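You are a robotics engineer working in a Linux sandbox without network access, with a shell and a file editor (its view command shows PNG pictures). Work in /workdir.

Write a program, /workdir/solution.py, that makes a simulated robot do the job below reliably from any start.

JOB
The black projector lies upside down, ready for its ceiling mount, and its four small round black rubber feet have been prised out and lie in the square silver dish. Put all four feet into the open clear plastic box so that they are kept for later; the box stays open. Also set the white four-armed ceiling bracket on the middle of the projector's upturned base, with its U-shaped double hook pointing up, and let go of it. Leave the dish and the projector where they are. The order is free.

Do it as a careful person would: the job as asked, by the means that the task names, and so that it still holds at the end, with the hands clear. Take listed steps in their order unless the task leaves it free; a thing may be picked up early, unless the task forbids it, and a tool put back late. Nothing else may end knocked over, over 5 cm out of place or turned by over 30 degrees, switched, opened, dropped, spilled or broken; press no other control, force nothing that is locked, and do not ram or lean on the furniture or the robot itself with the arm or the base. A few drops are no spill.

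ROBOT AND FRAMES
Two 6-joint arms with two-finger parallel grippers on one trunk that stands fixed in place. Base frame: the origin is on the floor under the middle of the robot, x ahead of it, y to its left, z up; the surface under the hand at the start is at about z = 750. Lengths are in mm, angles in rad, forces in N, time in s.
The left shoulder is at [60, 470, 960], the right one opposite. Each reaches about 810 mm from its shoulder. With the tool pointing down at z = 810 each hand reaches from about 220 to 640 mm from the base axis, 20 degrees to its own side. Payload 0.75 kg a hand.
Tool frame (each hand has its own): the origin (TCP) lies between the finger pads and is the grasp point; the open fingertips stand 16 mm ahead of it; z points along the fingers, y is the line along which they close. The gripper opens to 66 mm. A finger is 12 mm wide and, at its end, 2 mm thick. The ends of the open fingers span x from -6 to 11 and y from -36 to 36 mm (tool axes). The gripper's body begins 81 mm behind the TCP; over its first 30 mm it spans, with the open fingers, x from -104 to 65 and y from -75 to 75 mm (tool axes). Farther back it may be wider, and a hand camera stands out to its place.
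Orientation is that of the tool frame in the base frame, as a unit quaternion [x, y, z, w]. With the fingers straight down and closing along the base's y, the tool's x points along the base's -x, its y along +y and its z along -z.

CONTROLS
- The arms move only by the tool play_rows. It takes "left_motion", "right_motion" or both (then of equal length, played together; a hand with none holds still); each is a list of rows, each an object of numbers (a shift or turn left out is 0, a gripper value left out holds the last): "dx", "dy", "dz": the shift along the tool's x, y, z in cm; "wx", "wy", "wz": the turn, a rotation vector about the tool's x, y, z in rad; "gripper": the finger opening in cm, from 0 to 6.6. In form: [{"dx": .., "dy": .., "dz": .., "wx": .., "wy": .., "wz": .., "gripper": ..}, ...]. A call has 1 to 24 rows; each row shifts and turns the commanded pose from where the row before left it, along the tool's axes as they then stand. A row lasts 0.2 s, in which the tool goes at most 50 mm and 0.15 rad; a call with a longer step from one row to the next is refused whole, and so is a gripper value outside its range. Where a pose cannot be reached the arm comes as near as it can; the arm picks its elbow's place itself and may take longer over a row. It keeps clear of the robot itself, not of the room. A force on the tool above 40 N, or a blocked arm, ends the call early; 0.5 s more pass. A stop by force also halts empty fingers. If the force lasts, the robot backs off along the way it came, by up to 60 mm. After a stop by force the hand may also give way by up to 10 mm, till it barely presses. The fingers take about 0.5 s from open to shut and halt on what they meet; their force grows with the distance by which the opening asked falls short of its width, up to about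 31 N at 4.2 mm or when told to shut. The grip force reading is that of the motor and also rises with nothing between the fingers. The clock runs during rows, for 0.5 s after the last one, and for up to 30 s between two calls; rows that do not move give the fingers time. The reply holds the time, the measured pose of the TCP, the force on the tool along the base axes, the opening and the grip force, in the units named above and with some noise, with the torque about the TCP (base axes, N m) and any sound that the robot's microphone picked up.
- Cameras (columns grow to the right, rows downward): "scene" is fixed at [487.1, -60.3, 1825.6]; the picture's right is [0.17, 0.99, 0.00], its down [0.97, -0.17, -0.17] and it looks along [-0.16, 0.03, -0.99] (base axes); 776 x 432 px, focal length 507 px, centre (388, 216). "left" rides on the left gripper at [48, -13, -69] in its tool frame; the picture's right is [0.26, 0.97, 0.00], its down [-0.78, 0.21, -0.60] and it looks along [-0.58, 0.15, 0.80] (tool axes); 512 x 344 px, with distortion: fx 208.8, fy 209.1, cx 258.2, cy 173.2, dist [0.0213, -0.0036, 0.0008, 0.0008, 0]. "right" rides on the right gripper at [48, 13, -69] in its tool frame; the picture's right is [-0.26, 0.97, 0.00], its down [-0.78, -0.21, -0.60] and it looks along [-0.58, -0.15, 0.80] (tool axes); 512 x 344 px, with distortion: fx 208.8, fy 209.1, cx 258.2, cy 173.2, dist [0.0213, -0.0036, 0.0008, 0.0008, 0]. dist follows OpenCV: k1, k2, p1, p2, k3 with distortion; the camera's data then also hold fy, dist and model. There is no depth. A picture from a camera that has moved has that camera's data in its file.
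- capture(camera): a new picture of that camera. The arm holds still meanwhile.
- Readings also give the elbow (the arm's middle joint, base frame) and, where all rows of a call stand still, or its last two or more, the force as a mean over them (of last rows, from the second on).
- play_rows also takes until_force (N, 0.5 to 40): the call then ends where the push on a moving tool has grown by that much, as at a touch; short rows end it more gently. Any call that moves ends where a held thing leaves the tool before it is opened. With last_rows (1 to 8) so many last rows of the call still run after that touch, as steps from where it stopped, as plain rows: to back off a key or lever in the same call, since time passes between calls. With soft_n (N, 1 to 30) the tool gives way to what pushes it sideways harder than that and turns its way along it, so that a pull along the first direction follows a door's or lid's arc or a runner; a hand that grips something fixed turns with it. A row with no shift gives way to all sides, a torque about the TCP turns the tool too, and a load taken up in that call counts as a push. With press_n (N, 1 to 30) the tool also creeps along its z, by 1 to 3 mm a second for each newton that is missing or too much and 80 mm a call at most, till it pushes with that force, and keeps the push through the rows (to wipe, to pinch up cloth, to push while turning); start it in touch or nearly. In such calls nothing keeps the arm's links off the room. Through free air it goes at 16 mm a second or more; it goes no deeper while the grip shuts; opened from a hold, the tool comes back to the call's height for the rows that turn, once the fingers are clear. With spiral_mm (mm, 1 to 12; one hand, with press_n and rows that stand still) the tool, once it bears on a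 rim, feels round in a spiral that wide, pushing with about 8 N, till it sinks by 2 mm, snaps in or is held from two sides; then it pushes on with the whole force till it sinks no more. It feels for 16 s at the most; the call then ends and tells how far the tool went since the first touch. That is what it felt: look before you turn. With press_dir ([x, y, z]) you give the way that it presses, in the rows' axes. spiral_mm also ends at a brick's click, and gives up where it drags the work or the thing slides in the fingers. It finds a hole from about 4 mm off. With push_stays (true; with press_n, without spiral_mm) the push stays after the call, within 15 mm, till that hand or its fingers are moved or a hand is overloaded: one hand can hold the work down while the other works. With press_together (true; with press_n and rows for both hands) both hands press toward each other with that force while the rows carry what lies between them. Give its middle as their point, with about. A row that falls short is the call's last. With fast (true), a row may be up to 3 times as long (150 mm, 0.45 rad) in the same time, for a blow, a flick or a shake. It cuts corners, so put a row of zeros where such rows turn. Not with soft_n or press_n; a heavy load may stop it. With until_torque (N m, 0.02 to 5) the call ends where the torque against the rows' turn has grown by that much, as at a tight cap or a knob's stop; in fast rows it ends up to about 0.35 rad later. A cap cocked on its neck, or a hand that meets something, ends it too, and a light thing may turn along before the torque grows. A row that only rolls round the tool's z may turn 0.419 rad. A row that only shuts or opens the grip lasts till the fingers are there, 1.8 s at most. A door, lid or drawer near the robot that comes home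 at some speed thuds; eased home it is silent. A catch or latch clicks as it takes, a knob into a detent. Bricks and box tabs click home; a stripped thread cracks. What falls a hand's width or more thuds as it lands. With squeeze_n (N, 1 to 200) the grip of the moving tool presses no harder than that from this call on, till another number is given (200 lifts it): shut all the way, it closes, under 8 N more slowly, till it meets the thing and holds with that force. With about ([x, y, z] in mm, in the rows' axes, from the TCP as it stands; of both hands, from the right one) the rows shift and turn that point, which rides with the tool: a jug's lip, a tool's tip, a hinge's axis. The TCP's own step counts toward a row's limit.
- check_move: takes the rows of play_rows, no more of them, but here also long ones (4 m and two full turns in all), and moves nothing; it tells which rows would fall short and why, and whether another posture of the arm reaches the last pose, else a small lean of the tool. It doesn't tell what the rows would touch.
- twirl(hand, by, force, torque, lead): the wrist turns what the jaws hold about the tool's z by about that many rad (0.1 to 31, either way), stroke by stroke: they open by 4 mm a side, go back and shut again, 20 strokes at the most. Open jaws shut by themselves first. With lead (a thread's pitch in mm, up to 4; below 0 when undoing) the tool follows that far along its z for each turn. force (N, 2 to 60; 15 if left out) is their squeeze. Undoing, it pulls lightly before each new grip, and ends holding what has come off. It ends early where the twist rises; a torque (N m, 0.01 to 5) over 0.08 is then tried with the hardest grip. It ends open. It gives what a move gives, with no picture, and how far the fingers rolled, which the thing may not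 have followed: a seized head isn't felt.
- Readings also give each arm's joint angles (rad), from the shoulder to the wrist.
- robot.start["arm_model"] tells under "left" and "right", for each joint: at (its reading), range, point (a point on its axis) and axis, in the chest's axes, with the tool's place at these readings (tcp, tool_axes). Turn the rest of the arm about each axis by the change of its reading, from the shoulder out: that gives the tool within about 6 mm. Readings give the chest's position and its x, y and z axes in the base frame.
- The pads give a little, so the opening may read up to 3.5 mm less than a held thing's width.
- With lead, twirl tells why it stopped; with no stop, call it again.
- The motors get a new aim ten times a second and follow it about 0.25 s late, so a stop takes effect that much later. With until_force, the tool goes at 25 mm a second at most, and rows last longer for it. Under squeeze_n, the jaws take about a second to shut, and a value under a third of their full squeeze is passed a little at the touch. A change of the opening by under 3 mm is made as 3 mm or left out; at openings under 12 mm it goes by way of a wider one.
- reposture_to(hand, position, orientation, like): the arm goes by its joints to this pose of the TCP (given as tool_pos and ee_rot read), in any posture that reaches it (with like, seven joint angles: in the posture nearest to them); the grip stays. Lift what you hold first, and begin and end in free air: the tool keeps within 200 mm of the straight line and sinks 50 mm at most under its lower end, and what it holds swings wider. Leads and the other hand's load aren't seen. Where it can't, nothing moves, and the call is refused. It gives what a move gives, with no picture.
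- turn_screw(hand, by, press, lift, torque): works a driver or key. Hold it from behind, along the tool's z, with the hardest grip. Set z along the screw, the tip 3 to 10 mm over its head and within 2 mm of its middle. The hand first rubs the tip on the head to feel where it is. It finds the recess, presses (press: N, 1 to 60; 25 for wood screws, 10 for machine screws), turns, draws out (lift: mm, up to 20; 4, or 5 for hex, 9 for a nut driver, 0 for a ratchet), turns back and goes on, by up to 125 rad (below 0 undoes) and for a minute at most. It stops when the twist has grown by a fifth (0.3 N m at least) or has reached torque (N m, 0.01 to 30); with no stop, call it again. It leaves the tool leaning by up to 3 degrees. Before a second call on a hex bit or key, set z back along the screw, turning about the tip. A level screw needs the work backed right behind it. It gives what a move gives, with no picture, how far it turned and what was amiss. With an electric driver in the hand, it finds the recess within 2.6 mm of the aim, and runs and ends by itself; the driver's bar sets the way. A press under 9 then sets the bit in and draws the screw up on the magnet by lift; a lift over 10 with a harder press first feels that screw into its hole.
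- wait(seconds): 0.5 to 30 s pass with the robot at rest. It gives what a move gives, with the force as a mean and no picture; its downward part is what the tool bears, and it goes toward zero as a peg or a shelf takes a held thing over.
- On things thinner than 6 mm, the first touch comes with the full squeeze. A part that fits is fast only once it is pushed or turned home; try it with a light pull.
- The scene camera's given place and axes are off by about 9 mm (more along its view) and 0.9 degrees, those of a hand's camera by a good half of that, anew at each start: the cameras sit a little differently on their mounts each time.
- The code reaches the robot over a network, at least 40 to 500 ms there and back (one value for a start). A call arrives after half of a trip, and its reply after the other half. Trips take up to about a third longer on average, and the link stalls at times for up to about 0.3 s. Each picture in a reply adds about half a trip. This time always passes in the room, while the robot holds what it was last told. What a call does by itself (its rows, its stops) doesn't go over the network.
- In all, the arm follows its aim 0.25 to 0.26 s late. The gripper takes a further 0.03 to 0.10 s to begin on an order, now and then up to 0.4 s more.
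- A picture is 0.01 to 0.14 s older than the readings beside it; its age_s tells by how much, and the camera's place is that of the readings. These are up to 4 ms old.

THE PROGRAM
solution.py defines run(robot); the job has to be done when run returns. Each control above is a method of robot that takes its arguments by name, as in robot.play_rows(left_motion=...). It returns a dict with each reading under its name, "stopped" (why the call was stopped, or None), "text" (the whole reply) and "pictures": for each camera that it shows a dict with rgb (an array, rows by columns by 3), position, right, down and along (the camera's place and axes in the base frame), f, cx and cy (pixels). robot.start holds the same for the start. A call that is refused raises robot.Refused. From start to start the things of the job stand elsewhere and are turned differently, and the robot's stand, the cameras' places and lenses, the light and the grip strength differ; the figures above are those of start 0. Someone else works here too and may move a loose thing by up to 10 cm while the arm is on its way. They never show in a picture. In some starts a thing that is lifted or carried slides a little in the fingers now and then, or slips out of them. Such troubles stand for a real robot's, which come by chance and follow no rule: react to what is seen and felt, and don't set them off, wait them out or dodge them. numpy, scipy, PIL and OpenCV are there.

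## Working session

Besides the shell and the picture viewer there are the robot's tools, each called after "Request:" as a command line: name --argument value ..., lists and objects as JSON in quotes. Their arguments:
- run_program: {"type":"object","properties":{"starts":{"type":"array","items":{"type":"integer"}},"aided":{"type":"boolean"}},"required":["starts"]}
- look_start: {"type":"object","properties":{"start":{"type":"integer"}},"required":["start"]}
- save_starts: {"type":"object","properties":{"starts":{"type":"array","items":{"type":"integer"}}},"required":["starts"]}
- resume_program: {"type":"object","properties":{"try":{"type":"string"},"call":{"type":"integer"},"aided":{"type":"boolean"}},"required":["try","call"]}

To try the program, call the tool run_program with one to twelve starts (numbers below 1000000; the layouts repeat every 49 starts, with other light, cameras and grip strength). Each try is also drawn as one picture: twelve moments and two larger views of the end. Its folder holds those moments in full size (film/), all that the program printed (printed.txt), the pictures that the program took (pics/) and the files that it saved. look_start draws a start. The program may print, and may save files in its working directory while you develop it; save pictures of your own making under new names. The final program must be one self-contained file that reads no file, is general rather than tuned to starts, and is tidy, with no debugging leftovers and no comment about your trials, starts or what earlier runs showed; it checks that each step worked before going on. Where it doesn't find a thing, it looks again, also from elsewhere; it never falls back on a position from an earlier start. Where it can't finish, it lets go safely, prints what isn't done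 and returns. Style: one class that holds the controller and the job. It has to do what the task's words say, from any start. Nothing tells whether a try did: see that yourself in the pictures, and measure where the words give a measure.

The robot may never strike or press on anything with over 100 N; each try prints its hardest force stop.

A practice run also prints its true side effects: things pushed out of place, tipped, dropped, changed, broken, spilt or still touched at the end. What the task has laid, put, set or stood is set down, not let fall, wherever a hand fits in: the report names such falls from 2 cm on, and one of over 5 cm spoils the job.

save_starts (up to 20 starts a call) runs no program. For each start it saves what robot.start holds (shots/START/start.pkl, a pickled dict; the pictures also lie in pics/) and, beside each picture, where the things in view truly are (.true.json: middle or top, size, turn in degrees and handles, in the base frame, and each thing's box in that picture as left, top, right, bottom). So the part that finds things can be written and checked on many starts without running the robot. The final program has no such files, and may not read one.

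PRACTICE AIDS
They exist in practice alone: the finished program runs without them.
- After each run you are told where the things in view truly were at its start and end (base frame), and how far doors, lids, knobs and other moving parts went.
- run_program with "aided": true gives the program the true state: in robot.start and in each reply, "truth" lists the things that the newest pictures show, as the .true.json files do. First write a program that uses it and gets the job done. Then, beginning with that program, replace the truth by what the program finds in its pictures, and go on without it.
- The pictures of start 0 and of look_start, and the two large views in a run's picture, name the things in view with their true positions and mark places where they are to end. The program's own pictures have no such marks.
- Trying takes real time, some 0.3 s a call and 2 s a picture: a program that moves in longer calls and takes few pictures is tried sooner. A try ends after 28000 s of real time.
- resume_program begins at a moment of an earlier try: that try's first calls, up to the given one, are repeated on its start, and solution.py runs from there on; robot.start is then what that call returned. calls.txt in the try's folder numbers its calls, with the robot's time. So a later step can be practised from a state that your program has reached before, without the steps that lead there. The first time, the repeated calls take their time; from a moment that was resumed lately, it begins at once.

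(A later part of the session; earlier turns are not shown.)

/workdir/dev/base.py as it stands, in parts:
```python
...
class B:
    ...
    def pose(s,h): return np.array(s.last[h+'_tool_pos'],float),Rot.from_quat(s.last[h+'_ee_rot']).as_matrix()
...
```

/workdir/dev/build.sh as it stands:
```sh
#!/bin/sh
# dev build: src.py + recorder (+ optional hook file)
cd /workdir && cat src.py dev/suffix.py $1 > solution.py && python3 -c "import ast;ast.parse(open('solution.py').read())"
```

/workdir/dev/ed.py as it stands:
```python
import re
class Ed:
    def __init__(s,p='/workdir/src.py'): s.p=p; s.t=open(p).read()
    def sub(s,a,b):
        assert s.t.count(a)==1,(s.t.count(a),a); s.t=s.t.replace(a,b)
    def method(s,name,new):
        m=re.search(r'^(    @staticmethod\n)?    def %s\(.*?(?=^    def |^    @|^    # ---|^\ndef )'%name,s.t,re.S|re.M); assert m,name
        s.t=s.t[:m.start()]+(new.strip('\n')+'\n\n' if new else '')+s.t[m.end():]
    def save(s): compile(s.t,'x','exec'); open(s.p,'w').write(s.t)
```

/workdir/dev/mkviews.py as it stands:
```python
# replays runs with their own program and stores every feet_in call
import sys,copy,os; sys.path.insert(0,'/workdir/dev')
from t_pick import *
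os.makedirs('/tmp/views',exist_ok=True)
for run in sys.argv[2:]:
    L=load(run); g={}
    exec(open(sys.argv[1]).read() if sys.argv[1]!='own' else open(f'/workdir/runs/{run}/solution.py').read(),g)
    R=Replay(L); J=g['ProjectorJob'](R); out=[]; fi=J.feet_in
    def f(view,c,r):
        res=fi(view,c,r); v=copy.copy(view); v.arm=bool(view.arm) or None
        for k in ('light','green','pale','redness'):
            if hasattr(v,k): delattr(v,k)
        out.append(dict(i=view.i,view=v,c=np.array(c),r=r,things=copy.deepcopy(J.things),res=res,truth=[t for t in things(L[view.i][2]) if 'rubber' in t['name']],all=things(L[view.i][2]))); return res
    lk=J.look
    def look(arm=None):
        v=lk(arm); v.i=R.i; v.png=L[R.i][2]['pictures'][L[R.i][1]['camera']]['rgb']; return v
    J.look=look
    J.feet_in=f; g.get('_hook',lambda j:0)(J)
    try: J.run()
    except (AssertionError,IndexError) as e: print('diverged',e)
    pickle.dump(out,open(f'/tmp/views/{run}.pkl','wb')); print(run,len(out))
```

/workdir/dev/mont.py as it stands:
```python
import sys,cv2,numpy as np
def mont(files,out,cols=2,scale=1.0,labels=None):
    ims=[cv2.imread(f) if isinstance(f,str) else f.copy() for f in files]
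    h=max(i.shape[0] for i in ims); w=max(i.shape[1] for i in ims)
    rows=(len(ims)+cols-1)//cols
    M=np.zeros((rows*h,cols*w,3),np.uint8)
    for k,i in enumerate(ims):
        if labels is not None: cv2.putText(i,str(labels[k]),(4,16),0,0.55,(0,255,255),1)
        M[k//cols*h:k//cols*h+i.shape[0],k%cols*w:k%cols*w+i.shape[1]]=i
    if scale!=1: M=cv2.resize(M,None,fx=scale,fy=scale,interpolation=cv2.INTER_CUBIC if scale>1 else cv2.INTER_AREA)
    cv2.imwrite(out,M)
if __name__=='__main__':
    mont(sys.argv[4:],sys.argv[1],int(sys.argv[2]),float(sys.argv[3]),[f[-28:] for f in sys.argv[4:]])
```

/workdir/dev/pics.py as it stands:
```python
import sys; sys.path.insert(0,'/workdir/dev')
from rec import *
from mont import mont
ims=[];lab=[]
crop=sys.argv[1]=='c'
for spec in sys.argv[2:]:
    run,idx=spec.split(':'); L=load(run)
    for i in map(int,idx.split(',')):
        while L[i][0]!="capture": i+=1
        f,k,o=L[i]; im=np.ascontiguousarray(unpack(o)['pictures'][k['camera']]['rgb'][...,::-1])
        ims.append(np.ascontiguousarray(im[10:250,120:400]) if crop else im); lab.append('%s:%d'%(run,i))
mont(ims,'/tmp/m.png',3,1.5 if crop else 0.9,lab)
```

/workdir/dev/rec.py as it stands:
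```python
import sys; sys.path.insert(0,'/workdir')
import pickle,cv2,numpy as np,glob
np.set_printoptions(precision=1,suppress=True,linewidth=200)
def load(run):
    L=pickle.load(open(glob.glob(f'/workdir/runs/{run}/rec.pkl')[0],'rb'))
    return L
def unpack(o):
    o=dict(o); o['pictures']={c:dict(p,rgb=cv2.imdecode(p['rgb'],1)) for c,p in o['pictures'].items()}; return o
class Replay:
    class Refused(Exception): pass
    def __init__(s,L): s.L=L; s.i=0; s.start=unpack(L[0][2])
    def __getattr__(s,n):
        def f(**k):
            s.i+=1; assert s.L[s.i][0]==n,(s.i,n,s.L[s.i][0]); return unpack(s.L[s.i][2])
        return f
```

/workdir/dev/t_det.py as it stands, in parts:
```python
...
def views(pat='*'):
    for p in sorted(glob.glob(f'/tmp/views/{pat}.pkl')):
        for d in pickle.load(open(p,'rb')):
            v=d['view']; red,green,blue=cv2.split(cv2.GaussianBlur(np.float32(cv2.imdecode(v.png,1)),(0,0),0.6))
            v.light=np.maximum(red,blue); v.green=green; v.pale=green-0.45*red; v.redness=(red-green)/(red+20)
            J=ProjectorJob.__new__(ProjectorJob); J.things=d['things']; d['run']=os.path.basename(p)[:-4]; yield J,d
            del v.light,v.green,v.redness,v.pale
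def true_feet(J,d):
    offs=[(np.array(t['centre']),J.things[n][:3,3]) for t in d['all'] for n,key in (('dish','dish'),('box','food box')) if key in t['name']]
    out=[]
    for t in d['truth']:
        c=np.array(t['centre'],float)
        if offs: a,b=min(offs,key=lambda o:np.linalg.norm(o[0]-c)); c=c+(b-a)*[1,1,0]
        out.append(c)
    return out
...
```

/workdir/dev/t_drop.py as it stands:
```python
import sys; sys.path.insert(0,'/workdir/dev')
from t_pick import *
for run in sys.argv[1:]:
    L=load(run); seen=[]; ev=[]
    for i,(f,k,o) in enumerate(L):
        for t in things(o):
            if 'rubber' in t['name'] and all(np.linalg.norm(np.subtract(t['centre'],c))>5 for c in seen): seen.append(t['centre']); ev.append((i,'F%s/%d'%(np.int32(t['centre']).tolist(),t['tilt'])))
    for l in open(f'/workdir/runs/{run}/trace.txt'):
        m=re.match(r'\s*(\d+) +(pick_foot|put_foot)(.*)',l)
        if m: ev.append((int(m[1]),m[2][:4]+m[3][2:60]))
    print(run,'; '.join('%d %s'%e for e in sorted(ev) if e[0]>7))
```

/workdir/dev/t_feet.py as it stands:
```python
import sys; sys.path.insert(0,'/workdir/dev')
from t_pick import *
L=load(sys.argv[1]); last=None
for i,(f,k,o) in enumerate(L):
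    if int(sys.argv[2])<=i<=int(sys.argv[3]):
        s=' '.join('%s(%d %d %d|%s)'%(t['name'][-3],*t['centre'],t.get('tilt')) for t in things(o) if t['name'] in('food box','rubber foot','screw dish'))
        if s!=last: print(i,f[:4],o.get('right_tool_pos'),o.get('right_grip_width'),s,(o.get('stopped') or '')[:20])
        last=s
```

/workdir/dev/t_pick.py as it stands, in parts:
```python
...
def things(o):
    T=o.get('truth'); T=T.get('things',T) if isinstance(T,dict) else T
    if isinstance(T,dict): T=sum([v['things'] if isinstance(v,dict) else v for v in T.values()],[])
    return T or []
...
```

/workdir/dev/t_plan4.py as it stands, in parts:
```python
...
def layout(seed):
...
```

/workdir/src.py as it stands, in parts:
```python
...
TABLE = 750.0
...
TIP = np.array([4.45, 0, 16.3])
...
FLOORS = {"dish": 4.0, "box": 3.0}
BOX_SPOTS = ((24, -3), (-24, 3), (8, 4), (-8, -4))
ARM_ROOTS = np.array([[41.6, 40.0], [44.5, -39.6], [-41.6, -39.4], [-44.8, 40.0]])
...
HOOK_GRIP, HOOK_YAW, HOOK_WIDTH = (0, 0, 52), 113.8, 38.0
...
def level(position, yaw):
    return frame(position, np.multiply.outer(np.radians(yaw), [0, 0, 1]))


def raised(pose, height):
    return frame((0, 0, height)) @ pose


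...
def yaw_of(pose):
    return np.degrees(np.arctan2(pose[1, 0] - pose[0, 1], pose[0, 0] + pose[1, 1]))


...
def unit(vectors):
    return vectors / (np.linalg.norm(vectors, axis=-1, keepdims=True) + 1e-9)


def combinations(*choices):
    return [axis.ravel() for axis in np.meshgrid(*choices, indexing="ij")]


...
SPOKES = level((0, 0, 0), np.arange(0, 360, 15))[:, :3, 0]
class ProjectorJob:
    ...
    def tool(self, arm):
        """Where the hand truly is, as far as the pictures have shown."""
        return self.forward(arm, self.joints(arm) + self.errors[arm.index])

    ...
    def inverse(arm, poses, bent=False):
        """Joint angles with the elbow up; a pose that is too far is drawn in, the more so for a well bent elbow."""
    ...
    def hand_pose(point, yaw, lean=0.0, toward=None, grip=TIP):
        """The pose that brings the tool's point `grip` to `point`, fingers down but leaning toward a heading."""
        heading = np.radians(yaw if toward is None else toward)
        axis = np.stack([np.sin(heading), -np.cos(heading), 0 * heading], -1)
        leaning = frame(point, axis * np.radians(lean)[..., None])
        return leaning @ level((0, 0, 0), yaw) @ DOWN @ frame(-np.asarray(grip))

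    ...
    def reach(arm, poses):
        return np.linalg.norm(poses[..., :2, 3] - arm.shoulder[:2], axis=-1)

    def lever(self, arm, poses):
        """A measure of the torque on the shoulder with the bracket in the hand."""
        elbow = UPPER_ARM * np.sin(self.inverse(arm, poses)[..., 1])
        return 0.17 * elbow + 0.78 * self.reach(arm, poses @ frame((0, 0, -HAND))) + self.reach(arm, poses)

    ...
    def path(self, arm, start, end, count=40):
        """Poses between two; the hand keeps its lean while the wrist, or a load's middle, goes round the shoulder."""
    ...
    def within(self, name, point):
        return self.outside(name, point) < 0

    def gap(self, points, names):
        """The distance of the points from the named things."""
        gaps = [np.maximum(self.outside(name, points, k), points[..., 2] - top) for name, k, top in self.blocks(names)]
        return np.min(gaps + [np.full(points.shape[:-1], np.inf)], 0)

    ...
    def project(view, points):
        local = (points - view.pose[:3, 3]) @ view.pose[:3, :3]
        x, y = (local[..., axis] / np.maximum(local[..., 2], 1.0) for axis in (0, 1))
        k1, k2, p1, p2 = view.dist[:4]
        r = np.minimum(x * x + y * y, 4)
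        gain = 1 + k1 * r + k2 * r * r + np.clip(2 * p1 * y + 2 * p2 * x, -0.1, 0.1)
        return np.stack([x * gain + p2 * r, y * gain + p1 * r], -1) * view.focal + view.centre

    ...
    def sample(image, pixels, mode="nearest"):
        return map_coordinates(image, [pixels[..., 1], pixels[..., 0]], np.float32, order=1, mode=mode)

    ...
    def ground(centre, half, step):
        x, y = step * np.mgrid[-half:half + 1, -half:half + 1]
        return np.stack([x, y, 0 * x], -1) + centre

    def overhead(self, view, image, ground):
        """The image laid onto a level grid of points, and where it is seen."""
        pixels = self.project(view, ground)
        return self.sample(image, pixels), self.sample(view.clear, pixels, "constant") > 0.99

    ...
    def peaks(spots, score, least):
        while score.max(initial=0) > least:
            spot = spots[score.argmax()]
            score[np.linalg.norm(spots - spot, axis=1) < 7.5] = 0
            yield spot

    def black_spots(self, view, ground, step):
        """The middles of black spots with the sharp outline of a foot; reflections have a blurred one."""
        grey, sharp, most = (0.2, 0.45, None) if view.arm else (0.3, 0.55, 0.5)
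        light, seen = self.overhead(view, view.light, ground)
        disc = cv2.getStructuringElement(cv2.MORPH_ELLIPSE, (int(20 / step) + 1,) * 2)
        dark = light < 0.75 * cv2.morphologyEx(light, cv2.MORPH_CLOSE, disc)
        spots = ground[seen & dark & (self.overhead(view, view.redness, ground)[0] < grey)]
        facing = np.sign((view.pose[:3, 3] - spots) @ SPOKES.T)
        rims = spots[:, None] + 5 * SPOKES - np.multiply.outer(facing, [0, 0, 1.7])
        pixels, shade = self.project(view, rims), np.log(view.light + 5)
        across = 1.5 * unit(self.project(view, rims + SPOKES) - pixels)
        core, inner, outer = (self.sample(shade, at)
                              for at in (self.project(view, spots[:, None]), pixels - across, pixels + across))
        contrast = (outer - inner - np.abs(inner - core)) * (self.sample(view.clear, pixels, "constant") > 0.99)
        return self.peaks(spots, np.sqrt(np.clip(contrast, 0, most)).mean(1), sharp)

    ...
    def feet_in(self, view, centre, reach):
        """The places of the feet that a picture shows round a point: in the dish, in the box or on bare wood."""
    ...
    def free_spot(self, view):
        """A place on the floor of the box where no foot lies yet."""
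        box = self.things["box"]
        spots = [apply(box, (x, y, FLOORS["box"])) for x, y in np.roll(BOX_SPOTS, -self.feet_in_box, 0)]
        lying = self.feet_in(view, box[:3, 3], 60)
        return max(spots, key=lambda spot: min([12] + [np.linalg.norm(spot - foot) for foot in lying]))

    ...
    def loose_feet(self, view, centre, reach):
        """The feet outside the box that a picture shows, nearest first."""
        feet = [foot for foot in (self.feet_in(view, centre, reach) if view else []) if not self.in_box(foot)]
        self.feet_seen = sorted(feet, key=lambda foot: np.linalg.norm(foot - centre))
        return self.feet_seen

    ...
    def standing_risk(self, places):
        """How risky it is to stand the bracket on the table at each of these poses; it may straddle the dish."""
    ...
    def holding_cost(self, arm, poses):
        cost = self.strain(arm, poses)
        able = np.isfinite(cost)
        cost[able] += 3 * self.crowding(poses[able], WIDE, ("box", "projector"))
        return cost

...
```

Request:
run_program --starts '[44,41,93,142,80]' --aided true

```text
start 44: the program ran to its end; ended at 298 s after 160 calls; force stops 0; side effects: none; picture: runs/047_start44/film.png
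truly, at the start (base frame, mm): food box middle [357.0, -259.0, 780.0], turned 179.0 degrees; rubber foot middle [348.0, -82.0, 756.0], turned -90.0 degrees; rubber foot middle [348.0, -118.0, 756.0], turned -90.0 degrees; ceiling bracket middle [560.0, -200.0, 775.0], turned -90.0 degrees; projector middle [515.0, 179.0, 810.0], turned -55.0 degrees; screw dish middle [330.0, -100.0, 756.0], turned -90.0 degrees; tilt foot middle [445.0, 111.0, 857.0], turned -55.0 degrees; lens cap middle [434.0, 23.0, 822.0], turned -55.0 degrees; focus ring middle [442.0, 28.0, 822.0], turned to 20.0 degrees (shut 0.0, open 120.0); dust filter middle [458.0, 312.0, 817.0], turned -55.0 degrees; second bracket arm middle [544.0, -117.0, 767.0], slid to -0.0 (shut -48.0, open 22.0); first bracket arm middle [481.0, -185.0, 767.0], slid to 0.0 (shut -46.0, open 24.0); first arm pivot middle [502.0, -197.0, 774.0], turned to 0.0 degrees (shut -60.0, open 40.0); bracket yoke middle [560.0, -199.0, 792.0], turned to 0.0 degrees (shut 0.0, open 360.0); fourth arm pivot middle [563.0, -260.0, 774.0], turned to -0.0 degrees (shut -60.0, open 40.0); fourth bracket arm middle [576.0, -283.0, 767.0], slid to 0.0 (shut -48.0, open 22.0)
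truly, at the end (base frame, mm): rubber foot middle [363.0, -258.0, 757.0], turned -48.0 degrees; food box middle [357.0, -259.0, 780.0], turned 179.0 degrees; rubber foot middle [380.0, -264.0, 757.0], turned -83.0 degrees; ceiling bracket middle [525.0, 187.0, 889.0], turned -99.0 degrees; projector middle [515.0, 179.0, 810.0], turned -55.0 degrees; screw dish middle [334.0, -99.0, 756.0], turned -90.0 degrees; lid middle [380.0, -650.0, 763.0], turned -90.0 degrees; dust filter middle [458.0, 312.0, 817.0], turned -55.0 degrees
truly, parts that move: focus ring turns from 0 (shut) to 120 (open) degrees: 20 at the start, 20 to 20 on the way, 20 at the end; second bracket arm slides from -48 (shut) to 22 (open) mm: -0 at the start, -0 to -0 on the way, 0 at the end; first bracket arm slides from -46 (shut) to 24 (open) mm: 0 at the start, 0 to 0.1 on the way, 0.1 at the end; first arm pivot turns from -60 (shut) to 40 (open) degrees: 0 at the start, 0 to 1.3 on the way, 0.4 at the end; bracket yoke turns from 0 (shut) to 360 (open) degrees: 0 at the start, -0.3 to 2 on the way, 1.9 at the end; fourth arm pivot turns from -60 (shut) to 40 (open) degrees: -0 at the start, -0.2 to -0 on the way, -0.1 at the end; fourth bracket arm slides from -48 (shut) to 22 (open) mm: 0 at the start, -0.1 to 0 on the way, -0.1 at the end; third bracket arm slides from -34 (shut) to 36 (open) mm: -0 at the start, -0.1 to -0 on the way, -0.1 at the end
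calls 161 seated True cpu 18 feet 4

start 41: the program ran to its end; ended at 483 s after 235 calls; force stops 0; side effects: none; picture: runs/047_start41/film.png
truly, at the start (base frame, mm): food box middle [290.0, -318.0, 780.0], turned -175.0 degrees; rubber foot middle [298.0, 18.0, 756.0], turned -90.0 degrees; rubber foot middle [298.0, -18.0, 756.0], turned -90.0 degrees; ceiling bracket middle [510.0, -100.0, 775.0], turned -90.0 degrees; projector middle [480.0, 213.0, 810.0], turned -90.0 degrees; screw dish middle [280.0, 0.0, 756.0], turned -90.0 degrees; tilt foot middle [384.0, 198.0, 857.0], turned -90.0 degrees; focus ring middle [334.0, 132.0, 822.0], turned to 20.0 degrees (shut 0.0, open 120.0); lens cap middle [324.0, 133.0, 822.0], turned -90.0 degrees; second bracket arm middle [494.0, -17.0, 767.0], slid to -0.0 (shut -48.0, open 22.0); first bracket arm middle [431.0, -85.0, 767.0], slid to 0.0 (shut -46.0, open 24.0); second arm pivot middle [507.0, -39.0, 774.0], turned to 0.0 degrees (shut -60.0, open 40.0); first arm pivot middle [452.0, -97.0, 774.0], turned to 0.0 degrees (shut -60.0, open 40.0); bracket yoke middle [510.0, -99.0, 792.0], turned to 0.0 degrees (shut 0.0, open 360.0); fourth arm pivot middle [513.0, -160.0, 774.0], turned to -0.0 degrees (shut -60.0, open 40.0); fourth bracket arm middle [526.0, -183.0, 767.0], slid to 0.0 (shut -48.0, open 22.0)
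truly, at the end (base frame, mm): food box middle [290.0, -318.0, 780.0], turned -175.0 degrees; ceiling bracket middle [492.0, 212.0, 889.0], turned 46.0 degrees; projector middle [480.0, 213.0, 810.0], turned -90.0 degrees; screw dish middle [280.0, 1.0, 756.0], turned -91.0 degrees; lid middle [330.0, -550.0, 763.0], turned -90.0 degrees; dust filter middle [510.0, 355.0, 817.0], turned -90.0 degrees; third bracket arm middle [449.0, 266.0, 884.0], slid to -0.1 (shut -34.0, open 36.0); third arm pivot middle [453.0, 255.0, 890.0], turned to 0.3 degrees (shut -60.0, open 40.0)
truly, parts that move: focus ring turns from 0 (shut) to 120 (open) degrees: 20 at the start, 20 to 20 on the way, 20 at the end; second bracket arm slides from -48 (shut) to 22 (open) mm: -0 at the start, -0 to -0 on the way, 0 at the end; first bracket arm slides from -46 (shut) to 24 (open) mm: 0 at the start, 0 to 0.1 on the way, 0.1 at the end; second arm pivot turns from -60 (shut) to 40 (open) degrees: 0 at the start, 0 to 0.7 on the way, 0.7 at the end; first arm pivot turns from -60 (shut) to 40 (open) degrees: 0 at the start, 0 to 0.6 on the way, 0.3 at the end; bracket yoke turns from 0 (shut) to 360 (open) degrees: 0 at the start, -0.4 to 0.5 on the way, -0.3 at the end; fourth arm pivot turns from -60 (shut) to 40 (open) degrees: -0 at the start, -0.7 to -0 on the way, -0.7 at the end; fourth bracket arm slides from -48 (shut) to 22 (open) mm: 0 at the start, 0 to 0 on the way, -0 at the end
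Not done: only 3 of 4 rubber feet were seen in the box.
calls 236 seated True cpu 43 feet 3

start 93: the program ran to its end; ended at 316 s after 169 calls; force stops 0; side effects: none; picture: runs/047_start93/film.png
truly, at the start (base frame, mm): food box middle [357.0, -259.0, 780.0], turned 179.0 degrees; rubber foot middle [348.0, -82.0, 756.0], turned -90.0 degrees; rubber foot middle [348.0, -118.0, 756.0], turned -90.0 degrees; ceiling bracket middle [560.0, -200.0, 775.0], turned -90.0 degrees; projector middle [515.0, 178.0, 810.0], turned -55.0 degrees; screw dish middle [330.0, -100.0, 756.0], turned -90.0 degrees; tilt foot middle [445.0, 111.0, 857.0], turned -55.0 degrees; lens cap middle [434.0, 23.0, 822.0], turned -55.0 degrees; focus ring middle [442.0, 28.0, 822.0], turned to 20.0 degrees (shut 0.0, open 120.0); first arm pivot middle [502.0, -197.0, 774.0], turned to 0.0 degrees (shut -60.0, open 40.0); first bracket arm middle [481.0, -185.0, 767.0], slid to 0.0 (shut -46.0, open 24.0); bracket yoke middle [560.0, -200.0, 792.0], turned to 0.0 degrees (shut 0.0, open 360.0); fourth arm pivot middle [563.0, -261.0, 774.0], turned to -0.0 degrees (shut -60.0, open 40.0); fourth bracket arm middle [576.0, -283.0, 767.0], slid to 0.0 (shut -48.0, open 22.0); dust filter middle [458.0, 312.0, 817.0], turned -55.0 degrees; second bracket arm middle [544.0, -117.0, 767.0], slid to -0.0 (shut -48.0, open 22.0)
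truly, at the end (base frame, mm): rubber foot middle [336.0, -261.0, 757.0], turned -56.0 degrees; food box middle [357.0, -259.0, 780.0], turned 179.0 degrees; ceiling bracket middle [526.0, 184.0, 889.0], turned -99.0 degrees; projector middle [515.0, 178.0, 810.0], turned -55.0 degrees; screw dish middle [332.0, -97.0, 756.0], turned -90.0 degrees; lid middle [380.0, -650.0, 763.0], turned -90.0 degrees; dust filter middle [458.0, 312.0, 817.0], turned -55.0 degrees
truly, parts that move: focus ring turns from 0 (shut) to 120 (open) degrees: 20 at the start, 20 to 20 on the way, 20 at the end; first arm pivot turns from -60 (shut) to 40 (open) degrees: 0 at the start, -0.6 to 0 on the way, -0.3 at the end; first bracket arm slides from -46 (shut) to 24 (open) mm: 0 at the start, 0 to 0 on the way, 0 at the end; bracket yoke turns from 0 (shut) to 360 (open) degrees: 0 at the start, 0 to 0.7 on the way, 0.3 at the end; fourth arm pivot turns from -60 (shut) to 40 (open) degrees: -0 at the start, -0.1 to 0.2 on the way, -0.1 at the end; fourth bracket arm slides from -48 (shut) to 22 (open) mm: 0 at the start, -0.1 to 0 on the way, -0.1 at the end; second bracket arm slides from -48 (shut) to 22 (open) mm: -0 at the start, -0 to -0 on the way, 0 at the end; third arm pivot turns from -60 (shut) to 40 (open) degrees: -0 at the start, -0 to 0.1 on the way, 0.1 at the end
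calls 170 seated True cpu 17 feet 4

start 142: the program ran to its end; ended at 319 s after 159 calls; force stops 0; side effects: none; picture: runs/047_start142/film.png
truly, at the start (base frame, mm): rubber foot middle [312.0, -82.0, 756.0], turned -90.0 degrees; food box middle [357.0, -259.0, 780.0], turned 179.0 degrees; rubber foot middle [312.0, -118.0, 756.0], turned -90.0 degrees; rubber foot middle [348.0, -82.0, 756.0], turned -90.0 degrees; rubber foot middle [348.0, -118.0, 756.0], turned -90.0 degrees; ceiling bracket middle [560.0, -200.0, 775.0], turned -90.0 degrees; projector middle [515.0, 179.0, 810.0], turned -55.0 degrees; screw dish middle [330.0, -100.0, 756.0], turned -90.0 degrees; tilt foot middle [445.0, 111.0, 857.0], turned -55.0 degrees; lens cap middle [434.0, 23.0, 822.0], turned -55.0 degrees; focus ring middle [442.0, 28.0, 822.0], turned to 20.0 degrees (shut 0.0, open 120.0); first arm pivot middle [502.0, -197.0, 774.0], turned to 0.0 degrees (shut -60.0, open 40.0); fourth arm pivot middle [563.0, -260.0, 774.0], turned to -0.0 degrees (shut -60.0, open 40.0); bracket yoke middle [560.0, -199.0, 792.0], turned to 0.0 degrees (shut 0.0, open 360.0); first bracket arm middle [481.0, -185.0, 767.0], slid to 0.0 (shut -46.0, open 24.0); fourth bracket arm middle [576.0, -283.0, 767.0], slid to 0.0 (shut -48.0, open 22.0)
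truly, at the end (base frame, mm): rubber foot middle [365.0, -260.0, 757.0], turned -48.0 degrees; food box middle [357.0, -259.0, 780.0], turned 179.0 degrees; rubber foot middle [334.0, -259.0, 757.0], turned -48.0 degrees; ceiling bracket middle [524.0, 187.0, 889.0], turned 81.0 degrees; projector middle [515.0, 179.0, 810.0], turned -55.0 degrees; screw dish middle [329.0, -99.0, 756.0], turned -90.0 degrees; lid middle [380.0, -650.0, 763.0], turned -90.0 degrees; dust filter middle [458.0, 312.0, 817.0], turned -55.0 degrees
truly, parts that move: focus ring turns from 0 (shut) to 120 (open) degrees: 20 at the start, 20 to 20 on the way, 20 at the end; first arm pivot turns from -60 (shut) to 40 (open) degrees: 0 at the start, -0.9 to 0 on the way, -0.6 at the end; fourth arm pivot turns from -60 (shut) to 40 (open) degrees: -0 at the start, -0 to 0.3 on the way, 0.3 at the end; bracket yoke turns from 0 (shut) to 360 (open) degrees: 0 at the start, 0 to 1.8 on the way, 1.8 at the end; first bracket arm slides from -46 (shut) to 24 (open) mm: 0 at the start, -0.5 to 0 on the way, -0.5 at the end; fourth bracket arm slides from -48 (shut) to 22 (open) mm: 0 at the start, 0 to 0 on the way, 0 at the end; second bracket arm slides from -48 (shut) to 22 (open) mm: -0 at the start, -0 to -0 on the way, -0 at the end; second arm pivot turns from -60 (shut) to 40 (open) degrees: 0 at the start, -0.9 to 0 on the way, -0.9 at the end
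calls 160 seated True cpu 17 feet 4

start 80: the program ran to its end; ended at 328 s after 161 calls; force stops 0; side effects: none; picture: runs/047_start80/film.png
truly, at the start (base frame, mm): rubber foot middle [362.0, -82.0, 756.0], turned -90.0 degrees; food box middle [368.0, -416.0, 780.0], turned -166.0 degrees; rubber foot middle [362.0, -118.0, 756.0], turned -90.0 degrees; rubber foot middle [398.0, -82.0, 756.0], turned -90.0 degrees; rubber foot middle [398.0, -118.0, 756.0], turned -90.0 degrees; ceiling bracket middle [610.0, -200.0, 775.0], turned -90.0 degrees; projector middle [574.0, 207.0, 810.0], turned -104.0 degrees; screw dish middle [380.0, -100.0, 756.0], turned -90.0 degrees; lens cap middle [404.0, 165.0, 822.0], turned -104.0 degrees; focus ring middle [413.0, 162.0, 822.0], turned to 20.0 degrees (shut 0.0, open 120.0); tilt foot middle [477.0, 215.0, 857.0], turned -104.0 degrees; fourth arm pivot middle [613.0, -260.0, 774.0], turned to -0.0 degrees (shut -60.0, open 40.0); first arm pivot middle [552.0, -197.0, 774.0], turned to 0.0 degrees (shut -60.0, open 40.0); fourth bracket arm middle [626.0, -283.0, 767.0], slid to 0.0 (shut -48.0, open 22.0); first bracket arm middle [531.0, -185.0, 767.0], slid to 0.0 (shut -46.0, open 24.0); bracket yoke middle [610.0, -199.0, 792.0], turned to 0.0 degrees (shut 0.0, open 360.0)
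truly, at the end (base frame, mm): rubber foot middle [343.0, -415.0, 757.0], turned 143.0 degrees; food box middle [368.0, -416.0, 780.0], turned -166.0 degrees; rubber foot middle [360.0, -417.0, 757.0], turned 145.0 degrees; rubber foot middle [393.0, -409.0, 757.0], turned 146.0 degrees; rubber foot middle [374.0, -404.0, 757.0], turned 148.0 degrees; ceiling bracket middle [584.0, 206.0, 889.0], turned 33.0 degrees; projector middle [574.0, 207.0, 810.0], turned -104.0 degrees; screw dish middle [382.0, -97.0, 756.0], turned -90.0 degrees; lid middle [430.0, -650.0, 763.0], turned -90.0 degrees
truly, parts that move: focus ring turns from 0 (shut) to 120 (open) degrees: 20 at the start, 20 to 20 on the way, 20 at the end; fourth arm pivot turns from -60 (shut) to 40 (open) degrees: -0 at the start, -0 to 0.4 on the way, 0.3 at the end; first arm pivot turns from -60 (shut) to 40 (open) degrees: 0 at the start, -0.8 to 0.4 on the way, 0.3 at the end; fourth bracket arm slides from -48 (shut) to 22 (open) mm: 0 at the start, 0 to 0 on the way, 0 at the end; first bracket arm slides from -46 (shut) to 24 (open) mm: 0 at the start, 0 to 0 on the way, -0 at the end; bracket yoke turns from 0 (shut) to 360 (open) degrees: 0 at the start, -0.9 to 0.1 on the way, -0.9 at the end; second bracket arm slides from -48 (shut) to 22 (open) mm: -0 at the start, -0 to -0 on the way, -0 at the end; second arm pivot turns from -60 (shut) to 40 (open) degrees: 0 at the start, -0.2 to 0.6 on the way, 0.6 at the end
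calls 162 seated True cpu 22 feet 4
```

```bash
cd /workdir && python dev/t_drop.py 047_start41; grep -n "feet_in\|count_feet" runs/047_start41/trace.txt | cut -c1-200 | sed -n 1,32p
```

```text
047_start41 8 F[262, -18, 756]/0; 8 F[262, 18, 756]/0; 9 pick, [307.6, 24.7, 754.0]) -> True; 21 F[300, 17, 791]/8; 23 F[293, -331, 840]/21; 23 put_) -> True; 25 F[316, -326, 831]/21; 26 F[320, -323, 809]/21; 27 F[319, -323, 785]/21; 28 F[319, -323, 762]/21; 29 F[320, -325, 757]/0; 33 pick, [300.4, -12.9, 754.0]) -> True; 45 F[300, -13, 757]/10; 46 F[297, -18, 790]/1; 48 F[297, -331, 846]/2; 48 put_) -> True; 50 F[271, -323, 835]/2; 51 F[272, -322, 812]/2; 52 F[271, -323, 789]/2; 53 F[273, -321, 765]/2; 54 F[273, -322, 757]/0; 58 pick, [264.1, 23.3, 754.0]) -> True; 70 F[266, 21, 757]/10; 71 F[267, 20, 794]/1; 73 put_) -> True; 75 F[300, -319, 833]/0; 76 F[302, -316, 810]/1; 77 F[301, -317, 788]/1; 78 F[303, -317, 765]/1; 79 F[303, -317, 757]/0; 83 pick, [264.0, -12.4, 754.0]) -> True; 96 F[262, -17, 791]/1; 98 put_) -> True; 104 F[264, -322, 759]/90
20:  9  feet_in(viewR, [290.4, 7.1, 750.0], 60) -> ([271.9, -11.5, 754.0], [307.6, -11.0, 754.0], [307.6, 24.7, 754.0], [271.9, 24.2, 754.0])
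26: 11   feet_in(viewR, [300.5, 23.8, 754.0], 110) -> ([300.9, 24.3, 754.0], [264.5, 23.3, 754.0], [300.4, -12.1, 754.0])
49: 25   feet_in(viewR, [295.8, -316.1, 750.0], 60) -> ()
64: 33  feet_in(viewR, [282.8, 5.3, 750.0], 60) -> ([264.7, -12.9, 754.0], [264.2, 22.8, 754.0], [300.4, -12.9, 754.0])
71: 35   feet_in(viewR, [298.6, -12.3, 754.0], 110) -> ([262.0, -12.2, 754.0], [298.0, -11.7, 754.0], [262.0, 23.8, 754.0])
95: 50   feet_in(viewR, [295.5, -316.1, 750.0], 60) -> ([325.9, -322.7, 753.0])
110: 58  feet_in(viewR, [282.2, 5.9, 750.0], 60) -> ([264.1, -12.4, 754.0], [264.1, 23.3, 754.0])
116: 60   feet_in(viewR, [264.6, 23.0, 754.0], 110) -> ([264.4, -13.0, 754.0], [264.4, 22.5, 754.0])
140: 75   feet_in(viewR, [295.1, -316.0, 750.0], 60) -> ([278.1, -319.6, 753.0], [325.0, -322.1, 753.0])
155: 83  feet_in(viewR, [282.6, 5.8, 750.0], 60) -> ([264.0, -12.4, 754.0])
161: 85   feet_in(viewR, [264.5, -12.8, 754.0], 110) -> ([264.4, -13.4, 754.0])
185:100   feet_in(viewR, [295.0, -316.2, 750.0], 60) -> ([278.5, -320.4, 753.0], [308.9, -314.4, 753.0], [325.4, -322.4, 753.0])
196:106  count_feet(R) -> None
201:108   feet_in(viewR, [294.8, -316.2, 750.0], 90) -> ([278.3, -319.8, 753.0], [325.2, -322.3, 753.0], [308.7, -314.4, 753.0])
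206:110   feet_in(viewR, [295.5, -315.3, 750.0], 90) -> ([309.5, -313.4, 753.0], [325.5, -321.4, 753.0], [279.1, -318.9, 753.0])
211:112   feet_in(viewR, [293.8, -315.5, 750.0], 90) -> ([307.2, -314.1, 753.0], [323.7, -322.1, 753.0], [276.3, -319.6, 753.0])
222:114  feet_in(viewS, [288.7, -155.4, 750.0], 350) -> ([307.8, -313.4, 753.0], [322.8, -321.4, 753.0], [277.8, -319.4, 753.0], [182.9, -213.5, 750.0], [183.9, -154.4, 750.0], [182.9, -87.3, 750.0], 
224:116  feet_in(viewR, [288.7, -155.4, 750.0], 130) -> ()
226:118  feet_in(viewR, [183.9, -154.4, 750.0], 130) -> ()
228:120  feet_in(viewR, [182.9, -213.5, 750.0], 130) -> ()
230:122  feet_in(viewR, [182.9, -87.3, 750.0], 130) -> ()
232:124  feet_in(viewR, [182.9, -229.5, 750.0], 130) -> ()
234:126  feet_in(viewR, [339.2, 85.0, 750.0], 130) -> ()
236:128  feet_in(viewR, [283.3, 4.2, 750.0], 130) -> ()
238:130  feet_in(viewR, [294.1, -315.0, 750.0], 130) -> ([322.8, -320.5, 753.0], [306.4, -312.0, 753.0], [275.4, -317.5, 753.0])
240:132  feet_in(viewR, [458.7, -155.4, 750.0], 130) -> ()
242:134  feet_in(viewR, [373.7, -8.2, 750.0], 130) -> ()
244:136  feet_in(viewR, [203.7, -8.2, 750.0], 130) -> ()
246:138  feet_in(viewR, [203.7, -302.7, 750.0], 130) -> ([306.7, -309.6, 753.0], [323.7, -318.6, 753.0], [274.8, -315.1, 753.0])
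248:140  feet_in(viewR, [373.7, -302.7, 750.0], 130) -> ([321.6, -321.6, 753.0], [305.2, -313.6, 753.0])
386:199  feet_in(viewR, [281.7, 3.1, 750.0], 60) -> ()
391:201  feet_in(viewR, [280.3, 4.9, 750.0], 60) -> ()
```

```bash
cd /workdir && python dev/pics.py c 047_start41:96,99,107,109,111,129; python dev/t_feet.py 047_start41 94 106 | cut -c1-220
```

```text
94 play [262.0, -8.9, 768.4] 8.8 b(290 -318 780|0) o(263 -17 757|1) o(320 -325 757|0) i(280 1 756|0) 
95 play [264.1, -9.2, 767.5] 8.8 b(290 -318 780|0) o(263 -16 757|8) o(320 -325 757|0) i(280 1 756|0) 
96 play [260.4, -8.6, 802.7] 8.8 b(290 -318 780|0) o(262 -17 791|1) o(320 -325 757|0) i(280 1 756|0) 
98 play [296.2, -326.3, 858.6] 9.0 b(290 -318 780|0) o(295 -331 845|2) o(320 -325 757|0) i(280 1 756|0) 
99 capt None None o(303 -317 757|0) b(290 -318 780|0) o(295 -331 845|2) o(320 -325 757|0) o(273 -322 757|0) i(280 1 756|0) 
100 play [269.7, -316.6, 846.9] 9.0 o(303 -317 757|0) b(290 -318 780|0) o(269 -322 834|2) o(320 -325 757|0) o(273 -322 757|0) i(280 1 756|0) 
101 play [270.4, -315.3, 823.3] 9.0 o(303 -317 757|0) b(290 -318 780|0) o(270 -321 810|2) o(320 -325 757|0) o(273 -322 757|0) i(280 1 756|0) 
102 play [270.3, -315.1, 799.6] 9.0 o(303 -317 757|0) b(290 -318 780|0) o(270 -321 787|2) o(320 -325 757|0) o(273 -322 757|0) i(280 1 756|0) 
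103 play [269.6, -314.7, 777.6] 9.0 o(303 -317 757|0) b(290 -318 780|0) o(269 -321 764|2) o(320 -325 757|0) o(273 -322 757|0) i(280 1 756|0) 
104 play [269.9, -314.9, 777.6] 17.9 o(303 -317 757|0) b(290 -318 780|0) o(264 -322 759|90) o(320 -325 757|0) o(273 -322 756|0) i(280 1 756|0) 
```

View /tmp/m.png

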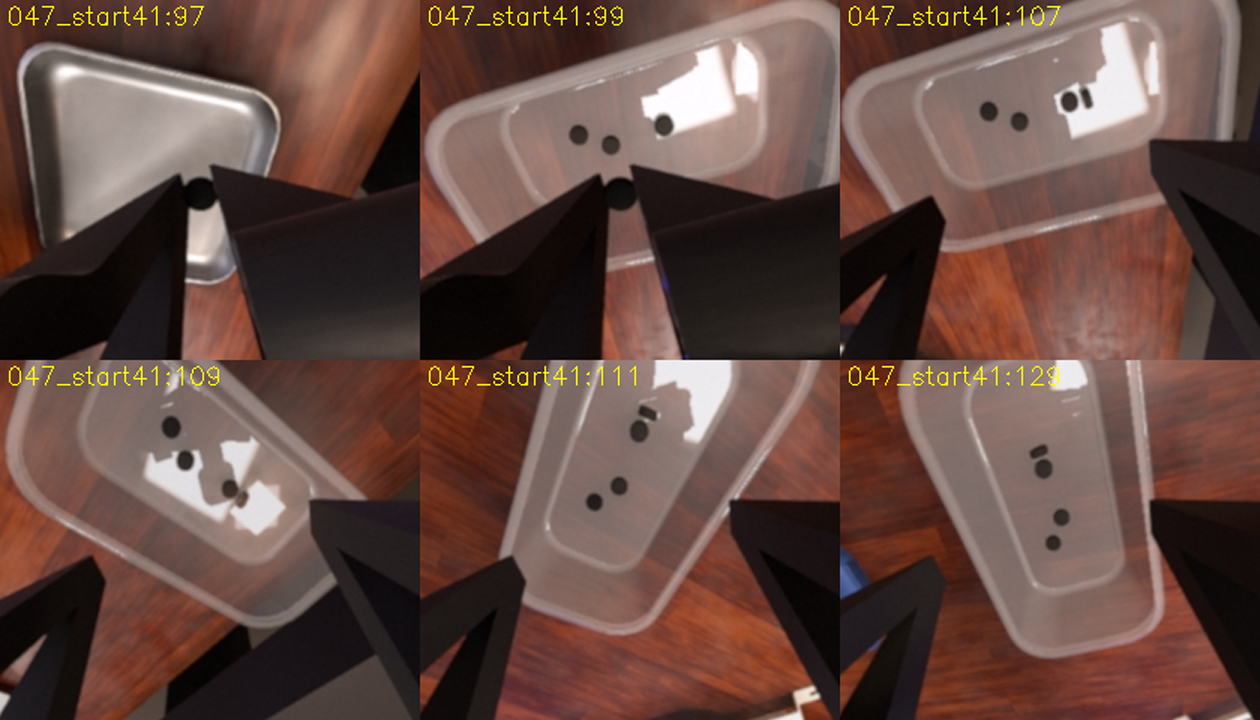

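```bash
cd /workdir && cat > /tmp/q.py <<'E'
import sys,os; sys.path.insert(0,'/workdir/dev')
from t_pick import *
for run in sorted(os.listdir('runs')):
    if run<'023' or not os.path.exists(f'runs/{run}/rec.pkl'): continue
    L=load(run); S={}
    for i,(f,k,o) in enumerate(L):
        if f=='capture':
          for t in things(o):
            if 'rubber' in t['name'] and t['centre'][2]<761 and (t.get('tilt') or 0)>45: S.setdefault((tuple(int(c)//8*8 for c in t['centre']),int(round(t['tilt']/90)*90)),[]).append(i)
    if S: print(run,{k:len(v) for k,v in S.items()})
E
python /tmp/q.py | cut -c1-230; OMP_NUM_THREADS=1 python dev/mkviews.py own 047_start41; grep -c . /tmp/p1.txt; grep NONE /tmp/p1.txt
```

```text
024_start55 {((352, -72, 752), 180): 143}
027_start55 {((296, -16, 752), 180): 15, ((280, -8, 752), 180): 38}
027_start59 {((400, -176, 0), 90): 38, ((328, -344, 752), 180): 28}
027_start82 {((296, -64, 752), 90): 2, ((280, -256, 752), 180): 24, ((296, -272, 752), 180): 17}
029_start61 {((352, -24, 752), 180): 4, ((360, -32, 752), 180): 3, ((360, -24, 752), 180): 11, ((384, -224, 752), 180): 5}
029_start72 {((360, -24, 752), 90): 3, ((352, -80, 752), 180): 4, ((352, -88, 752), 180): 73}
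030_start61 {((352, -24, 752), 180): 17}
039_start150 {((344, -160, 752), 180): 7}
040_start200 {((264, -240, 752), 180): 21}
047_start41 {((264, -328, 752), 90): 14}
Not done: only 3 of 4 rubber feet were seen in the box.
047_start41 48
70
13 NONE
```

```bash
cd /workdir && cp src.py dev/src_v12.py && cat > /tmp/e.py <<'E'
import sys; sys.path.insert(0,'/workdir/dev')
from ed import Ed
e=Ed()
e.sub('BOX_SPOTS = ((24, -3), (-24, 3), (8, 4), (-8, -4))','BOX_SPOTS = ((24, -6), (-24, 6), (7, 8), (-7, -8))')
e.sub('min([12] + [np.linalg.norm(spot - foot)','min([10] + [np.linalg.norm(spot - foot)')
e.method('black_spots','''
    def sharpness(self, view, spots, outline):
        """How clearly each spot is dark within an outline round it and bright without."""
        facing = np.sign((view.pose[:3, 3] - spots) @ SPOKES.T)
        rims = spots[:, None] + outline - np.multiply.outer(facing, [0, 0, 1.7])
        pixels, shade = self.project(view, rims), np.log(view.light + 5)
        across = 1.5 * unit(self.project(view, rims + SPOKES) - pixels)
        core, inner, outer = (self.sample(shade, at)
                              for at in (self.project(view, spots[:, None]), pixels - across, pixels + across))
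        contrast = (outer - inner - np.abs(inner - core)) * (self.sample(view.clear, pixels, "constant") > 0.99)
        return np.sqrt(np.clip(contrast, 0, None if view.arm else 0.5))

    def black_spots(self, view, ground, step):
        """The middles of black spots with the sharp outline of a foot, flat or on edge; reflections are blurred."""
        grey, sharp = (0.2, 0.45) if view.arm else (0.3, 0.55)
        light, seen = self.overhead(view, view.light, ground)
        disc = cv2.getStructuringElement(cv2.MORPH_ELLIPSE, (int(20 / step) + 1,) * 2)
        dark = light < 0.75 * cv2.morphologyEx(light, cv2.MORPH_CLOSE, disc)
        spots = ground[seen & dark & (self.overhead(view, view.redness, ground)[0] < grey)]
        score = self.sharpness(view, spots, 5 * SPOKES).mean(1)
        spots, score = spots[score > 0.1], score[score > 0.1]
        for axis in SPOKES[:12:2] if view.arm else ():
            on_edge = self.sharpness(view, spots, 5 * SPOKES - 2.3 * np.outer(SPOKES @ axis, axis))
            score = np.maximum(score, np.minimum(np.percentile(on_edge, 20, axis=1), 0.4 + on_edge.mean(1) / 10))
        return self.peaks(spots, score, sharp)
''')
e.save()
E
python /tmp/e.py; (time OMP_NUM_THREADS=1 python dev/t_det.py) 2>&1 | cut -c1-200
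```

```text
('hand box', 'MISS') 24 024s55:113 024s55:149 024s55:179 024s55:217 024s55:241 024s55:277 024s55:311 024s55:349 024s55:351 024s55:371 024s55:405 024s55:407 027s59:149 027s59:178
('hand box', 'ok') 514 
('hand dish', 'MISS') 70 028s61:156 028s61:235 028s72:32 028s72:54 028s72:76 028s72:98 028s72:110 028s72:114 028s72:126 028s72:130 028s72:142 028s72:146 028s72:158 028s72:160
('hand dish', 'ok') 875 
('hand table', 'FALSE') 2 022s17:103 028s55:59
('hand table', 'MISS') 5 027s59:104 027s59:134 027s59:140 027s59:163 027s59:169
('hand table', 'ok') 14 
('scene box', 'MISS') 7 027s59:132 027s59:161 027s82:84 027s82:114 027s82:114 027s82:140 027s82:140
('scene box', 'ok') 87 
('scene dish', 'FALSE') 6 027s59:102 027s59:132 028s55:140 028s55:154 028s55:174 047s41:208
('scene dish', 'MISS') 24 024s55:103 024s55:141 024s55:175 024s55:207 024s55:231 024s55:269 024s55:305 024s55:339 024s55:365 024s55:399 027s55:120 027s55:164 028s55:140 028s55:154
('scene dish', 'ok') 37 
('scene table', 'FALSE') 10 047s41:113 047s41:113 047s41:113 047s41:113 047s41:113 047s41:208 047s41:208 047s41:208 047s41:208 047s41:208
('scene table', 'MISS') 3 027s59:102 027s59:132 027s59:161
('scene table', 'ok') 5 

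real	5m32.012s
user	5m19.523s
sys	0m8.758s
```

```bash
cd /workdir && cat > /tmp/e.py <<'E'
import sys; sys.path.insert(0,'/workdir/dev')
from ed import Ed
e=Ed()
e.sub('''specks = [foot for foot in self.loose_feet(self.scene, middle, 350) if not self.within("dish", foot)]''',
      '''specks = [foot for foot in self.feet_in(self.scene, middle, 350) if self.gap(foot, FLOORS) > 0]''')
e.save()
E
python /tmp/e.py; cat > /tmp/q.py <<'E'
import sys; sys.path.insert(0,'/workdir/dev')
from t_det import *
n=0
for pat in sys.argv[1:]:
  for J,d in views(pat):
    v=d['view']
    res=J.feet_in(v,d['c'],d['r']); T=true_feet(J,d)
    if not v.arm:
        if '047' in pat: print('scene',[np.round(p[:2]).tolist() for p in res if J.gap(p,FLOORS)>0])
        continue
    n+=1
    if len(res)>len(T): print('MORE',d['run'],d['i'],len(res),len(T))
    if '047' in pat and d['r']==90: print(d['i'],len(res),end='; ')
print(n)
E
(OMP_NUM_THREADS=1 python /tmp/q.py '018*' '022*' '023*' '027*' > /tmp/o1.txt &) ; OMP_NUM_THREADS=1 python /tmp/q.py '047*' '028*' '029*' '030*'; sleep 20; cat /tmp/o1.txt
```

```text
107 4; 109 4; 111 4; scene [[183.0, -214.0], [184.0, -154.0], [183.0, -87.0], [339.0, 85.0], [183.0, -230.0]]
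202 4; 204 3; 206 4; scene [[182.0, -156.0], [181.0, -88.0], [309.0, 111.0], [186.0, -68.0], [183.0, -215.0]]
360
MORE 022_start17 103 5 4
232
```

```bash
cd /workdir && cat > dev/t_none.py <<'E'
import sys; sys.path.insert(0,'/workdir/dev')
from t_plan4 import *
np.set_printoptions(precision=0,suppress=True)
J,d=layout(int(sys.argv[1]))
x, y, yaw = combinations(np.arange(240, 640, 4), np.arange(-200, 201, 4), np.arange(0, 360, 3))
rests = level(np.stack([x, y, 0 * x + TABLE], 1), yaw)
reaches = np.array([J.reach(arm, rests) for arm in J.arms])
k=(reaches.min(0) < 700) & (reaches.max(0) < 730); rests=rests[k]; reaches=reaches[:,k]
risk=J.standing_risk(rests); ok=np.isfinite(risk); print(ok.sum())
R=rests[ok]; risk=risk[ok]; reaches=reaches[:,ok]
best={}
for arm in J.arms:
    L=[]
    for yaw, lean in zip(*combinations([HOOK_YAW, HOOK_YAW + 180], np.arange(0, 66, 5))):
        hold = J.hand_pose(HOOK_GRIP, yaw, lean, grip=TIP - [0, 0, 10])
        h=J.holding_cost(arm,R@hold); el=J.inverse(arm,raised(R@hold,120))[:,2]; L.append(np.where(np.isfinite(h)&(el>.66),np.floor(J.lever(arm,R@hold))+lean/100,np.inf))
    best[arm.name]=np.min(L,0)
o=np.argsort(np.maximum(*best.values())+reaches.max(0)*1e-3)[:6]
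for i in [*o,*np.argsort(reaches.max(0))[:4]]: print(R[i][:2,3],round(yaw_of(R[i])),'risk %.1f'%risk[i],reaches[:,i],'%.2f %.2f'%(best['right'][i],best['left'][i]))
E
python dev/t_none.py 13
```

```text
17117
[ 404. -100.] 174 risk 3.6 [505. 666.] 894.55 1133.40
[ 404. -100.] 171 risk 3.3 [505. 666.] 885.65 1135.40
[ 408. -100.] 177 risk 3.8 [508. 668.] 907.60 1136.40
[ 428. -112.] 27 risk 3.1 [513. 689.] 953.10 1136.65
[ 408. -100.] 174 risk 3.0 [508. 668.] 899.65 1137.40
[408. -96.] 165 risk 3.3 [511. 665.] 880.65 1138.40
[408. -68.] 162 risk 6.5 [532. 641.] 904.65 inf
[404. -72.] 174 risk 6.2 [526. 642.] 925.65 inf
[404. -72.] 171 risk 5.8 [526. 642.] 917.65 inf
[412. -68.] 162 risk 5.7 [534. 643.] 909.65 inf
```

```bash
cd /workdir && cat > dev/h_far.py <<'E'
def _hook(J):
    global STRENGTH
    STRENGTH=1160.0
    sr=J.standing_risk
    J.standing_risk=lambda P: np.where(J.reach(J.arms[1],P)<666,np.inf,sr(P))
    def sf(): return True
    J.stow_foot=sf; J.feet_in_box=4
    cb=J.carry_bracket
    def carry_bracket(leg):
        print('lever',leg.arm.name,round(float(J.lever(leg.arm,J.tool(leg.arm))))); return cb(leg)
    J.carry_bracket=carry_bracket
E
sh dev/build.sh dev/h_far.py
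```

```text
(no output)
```

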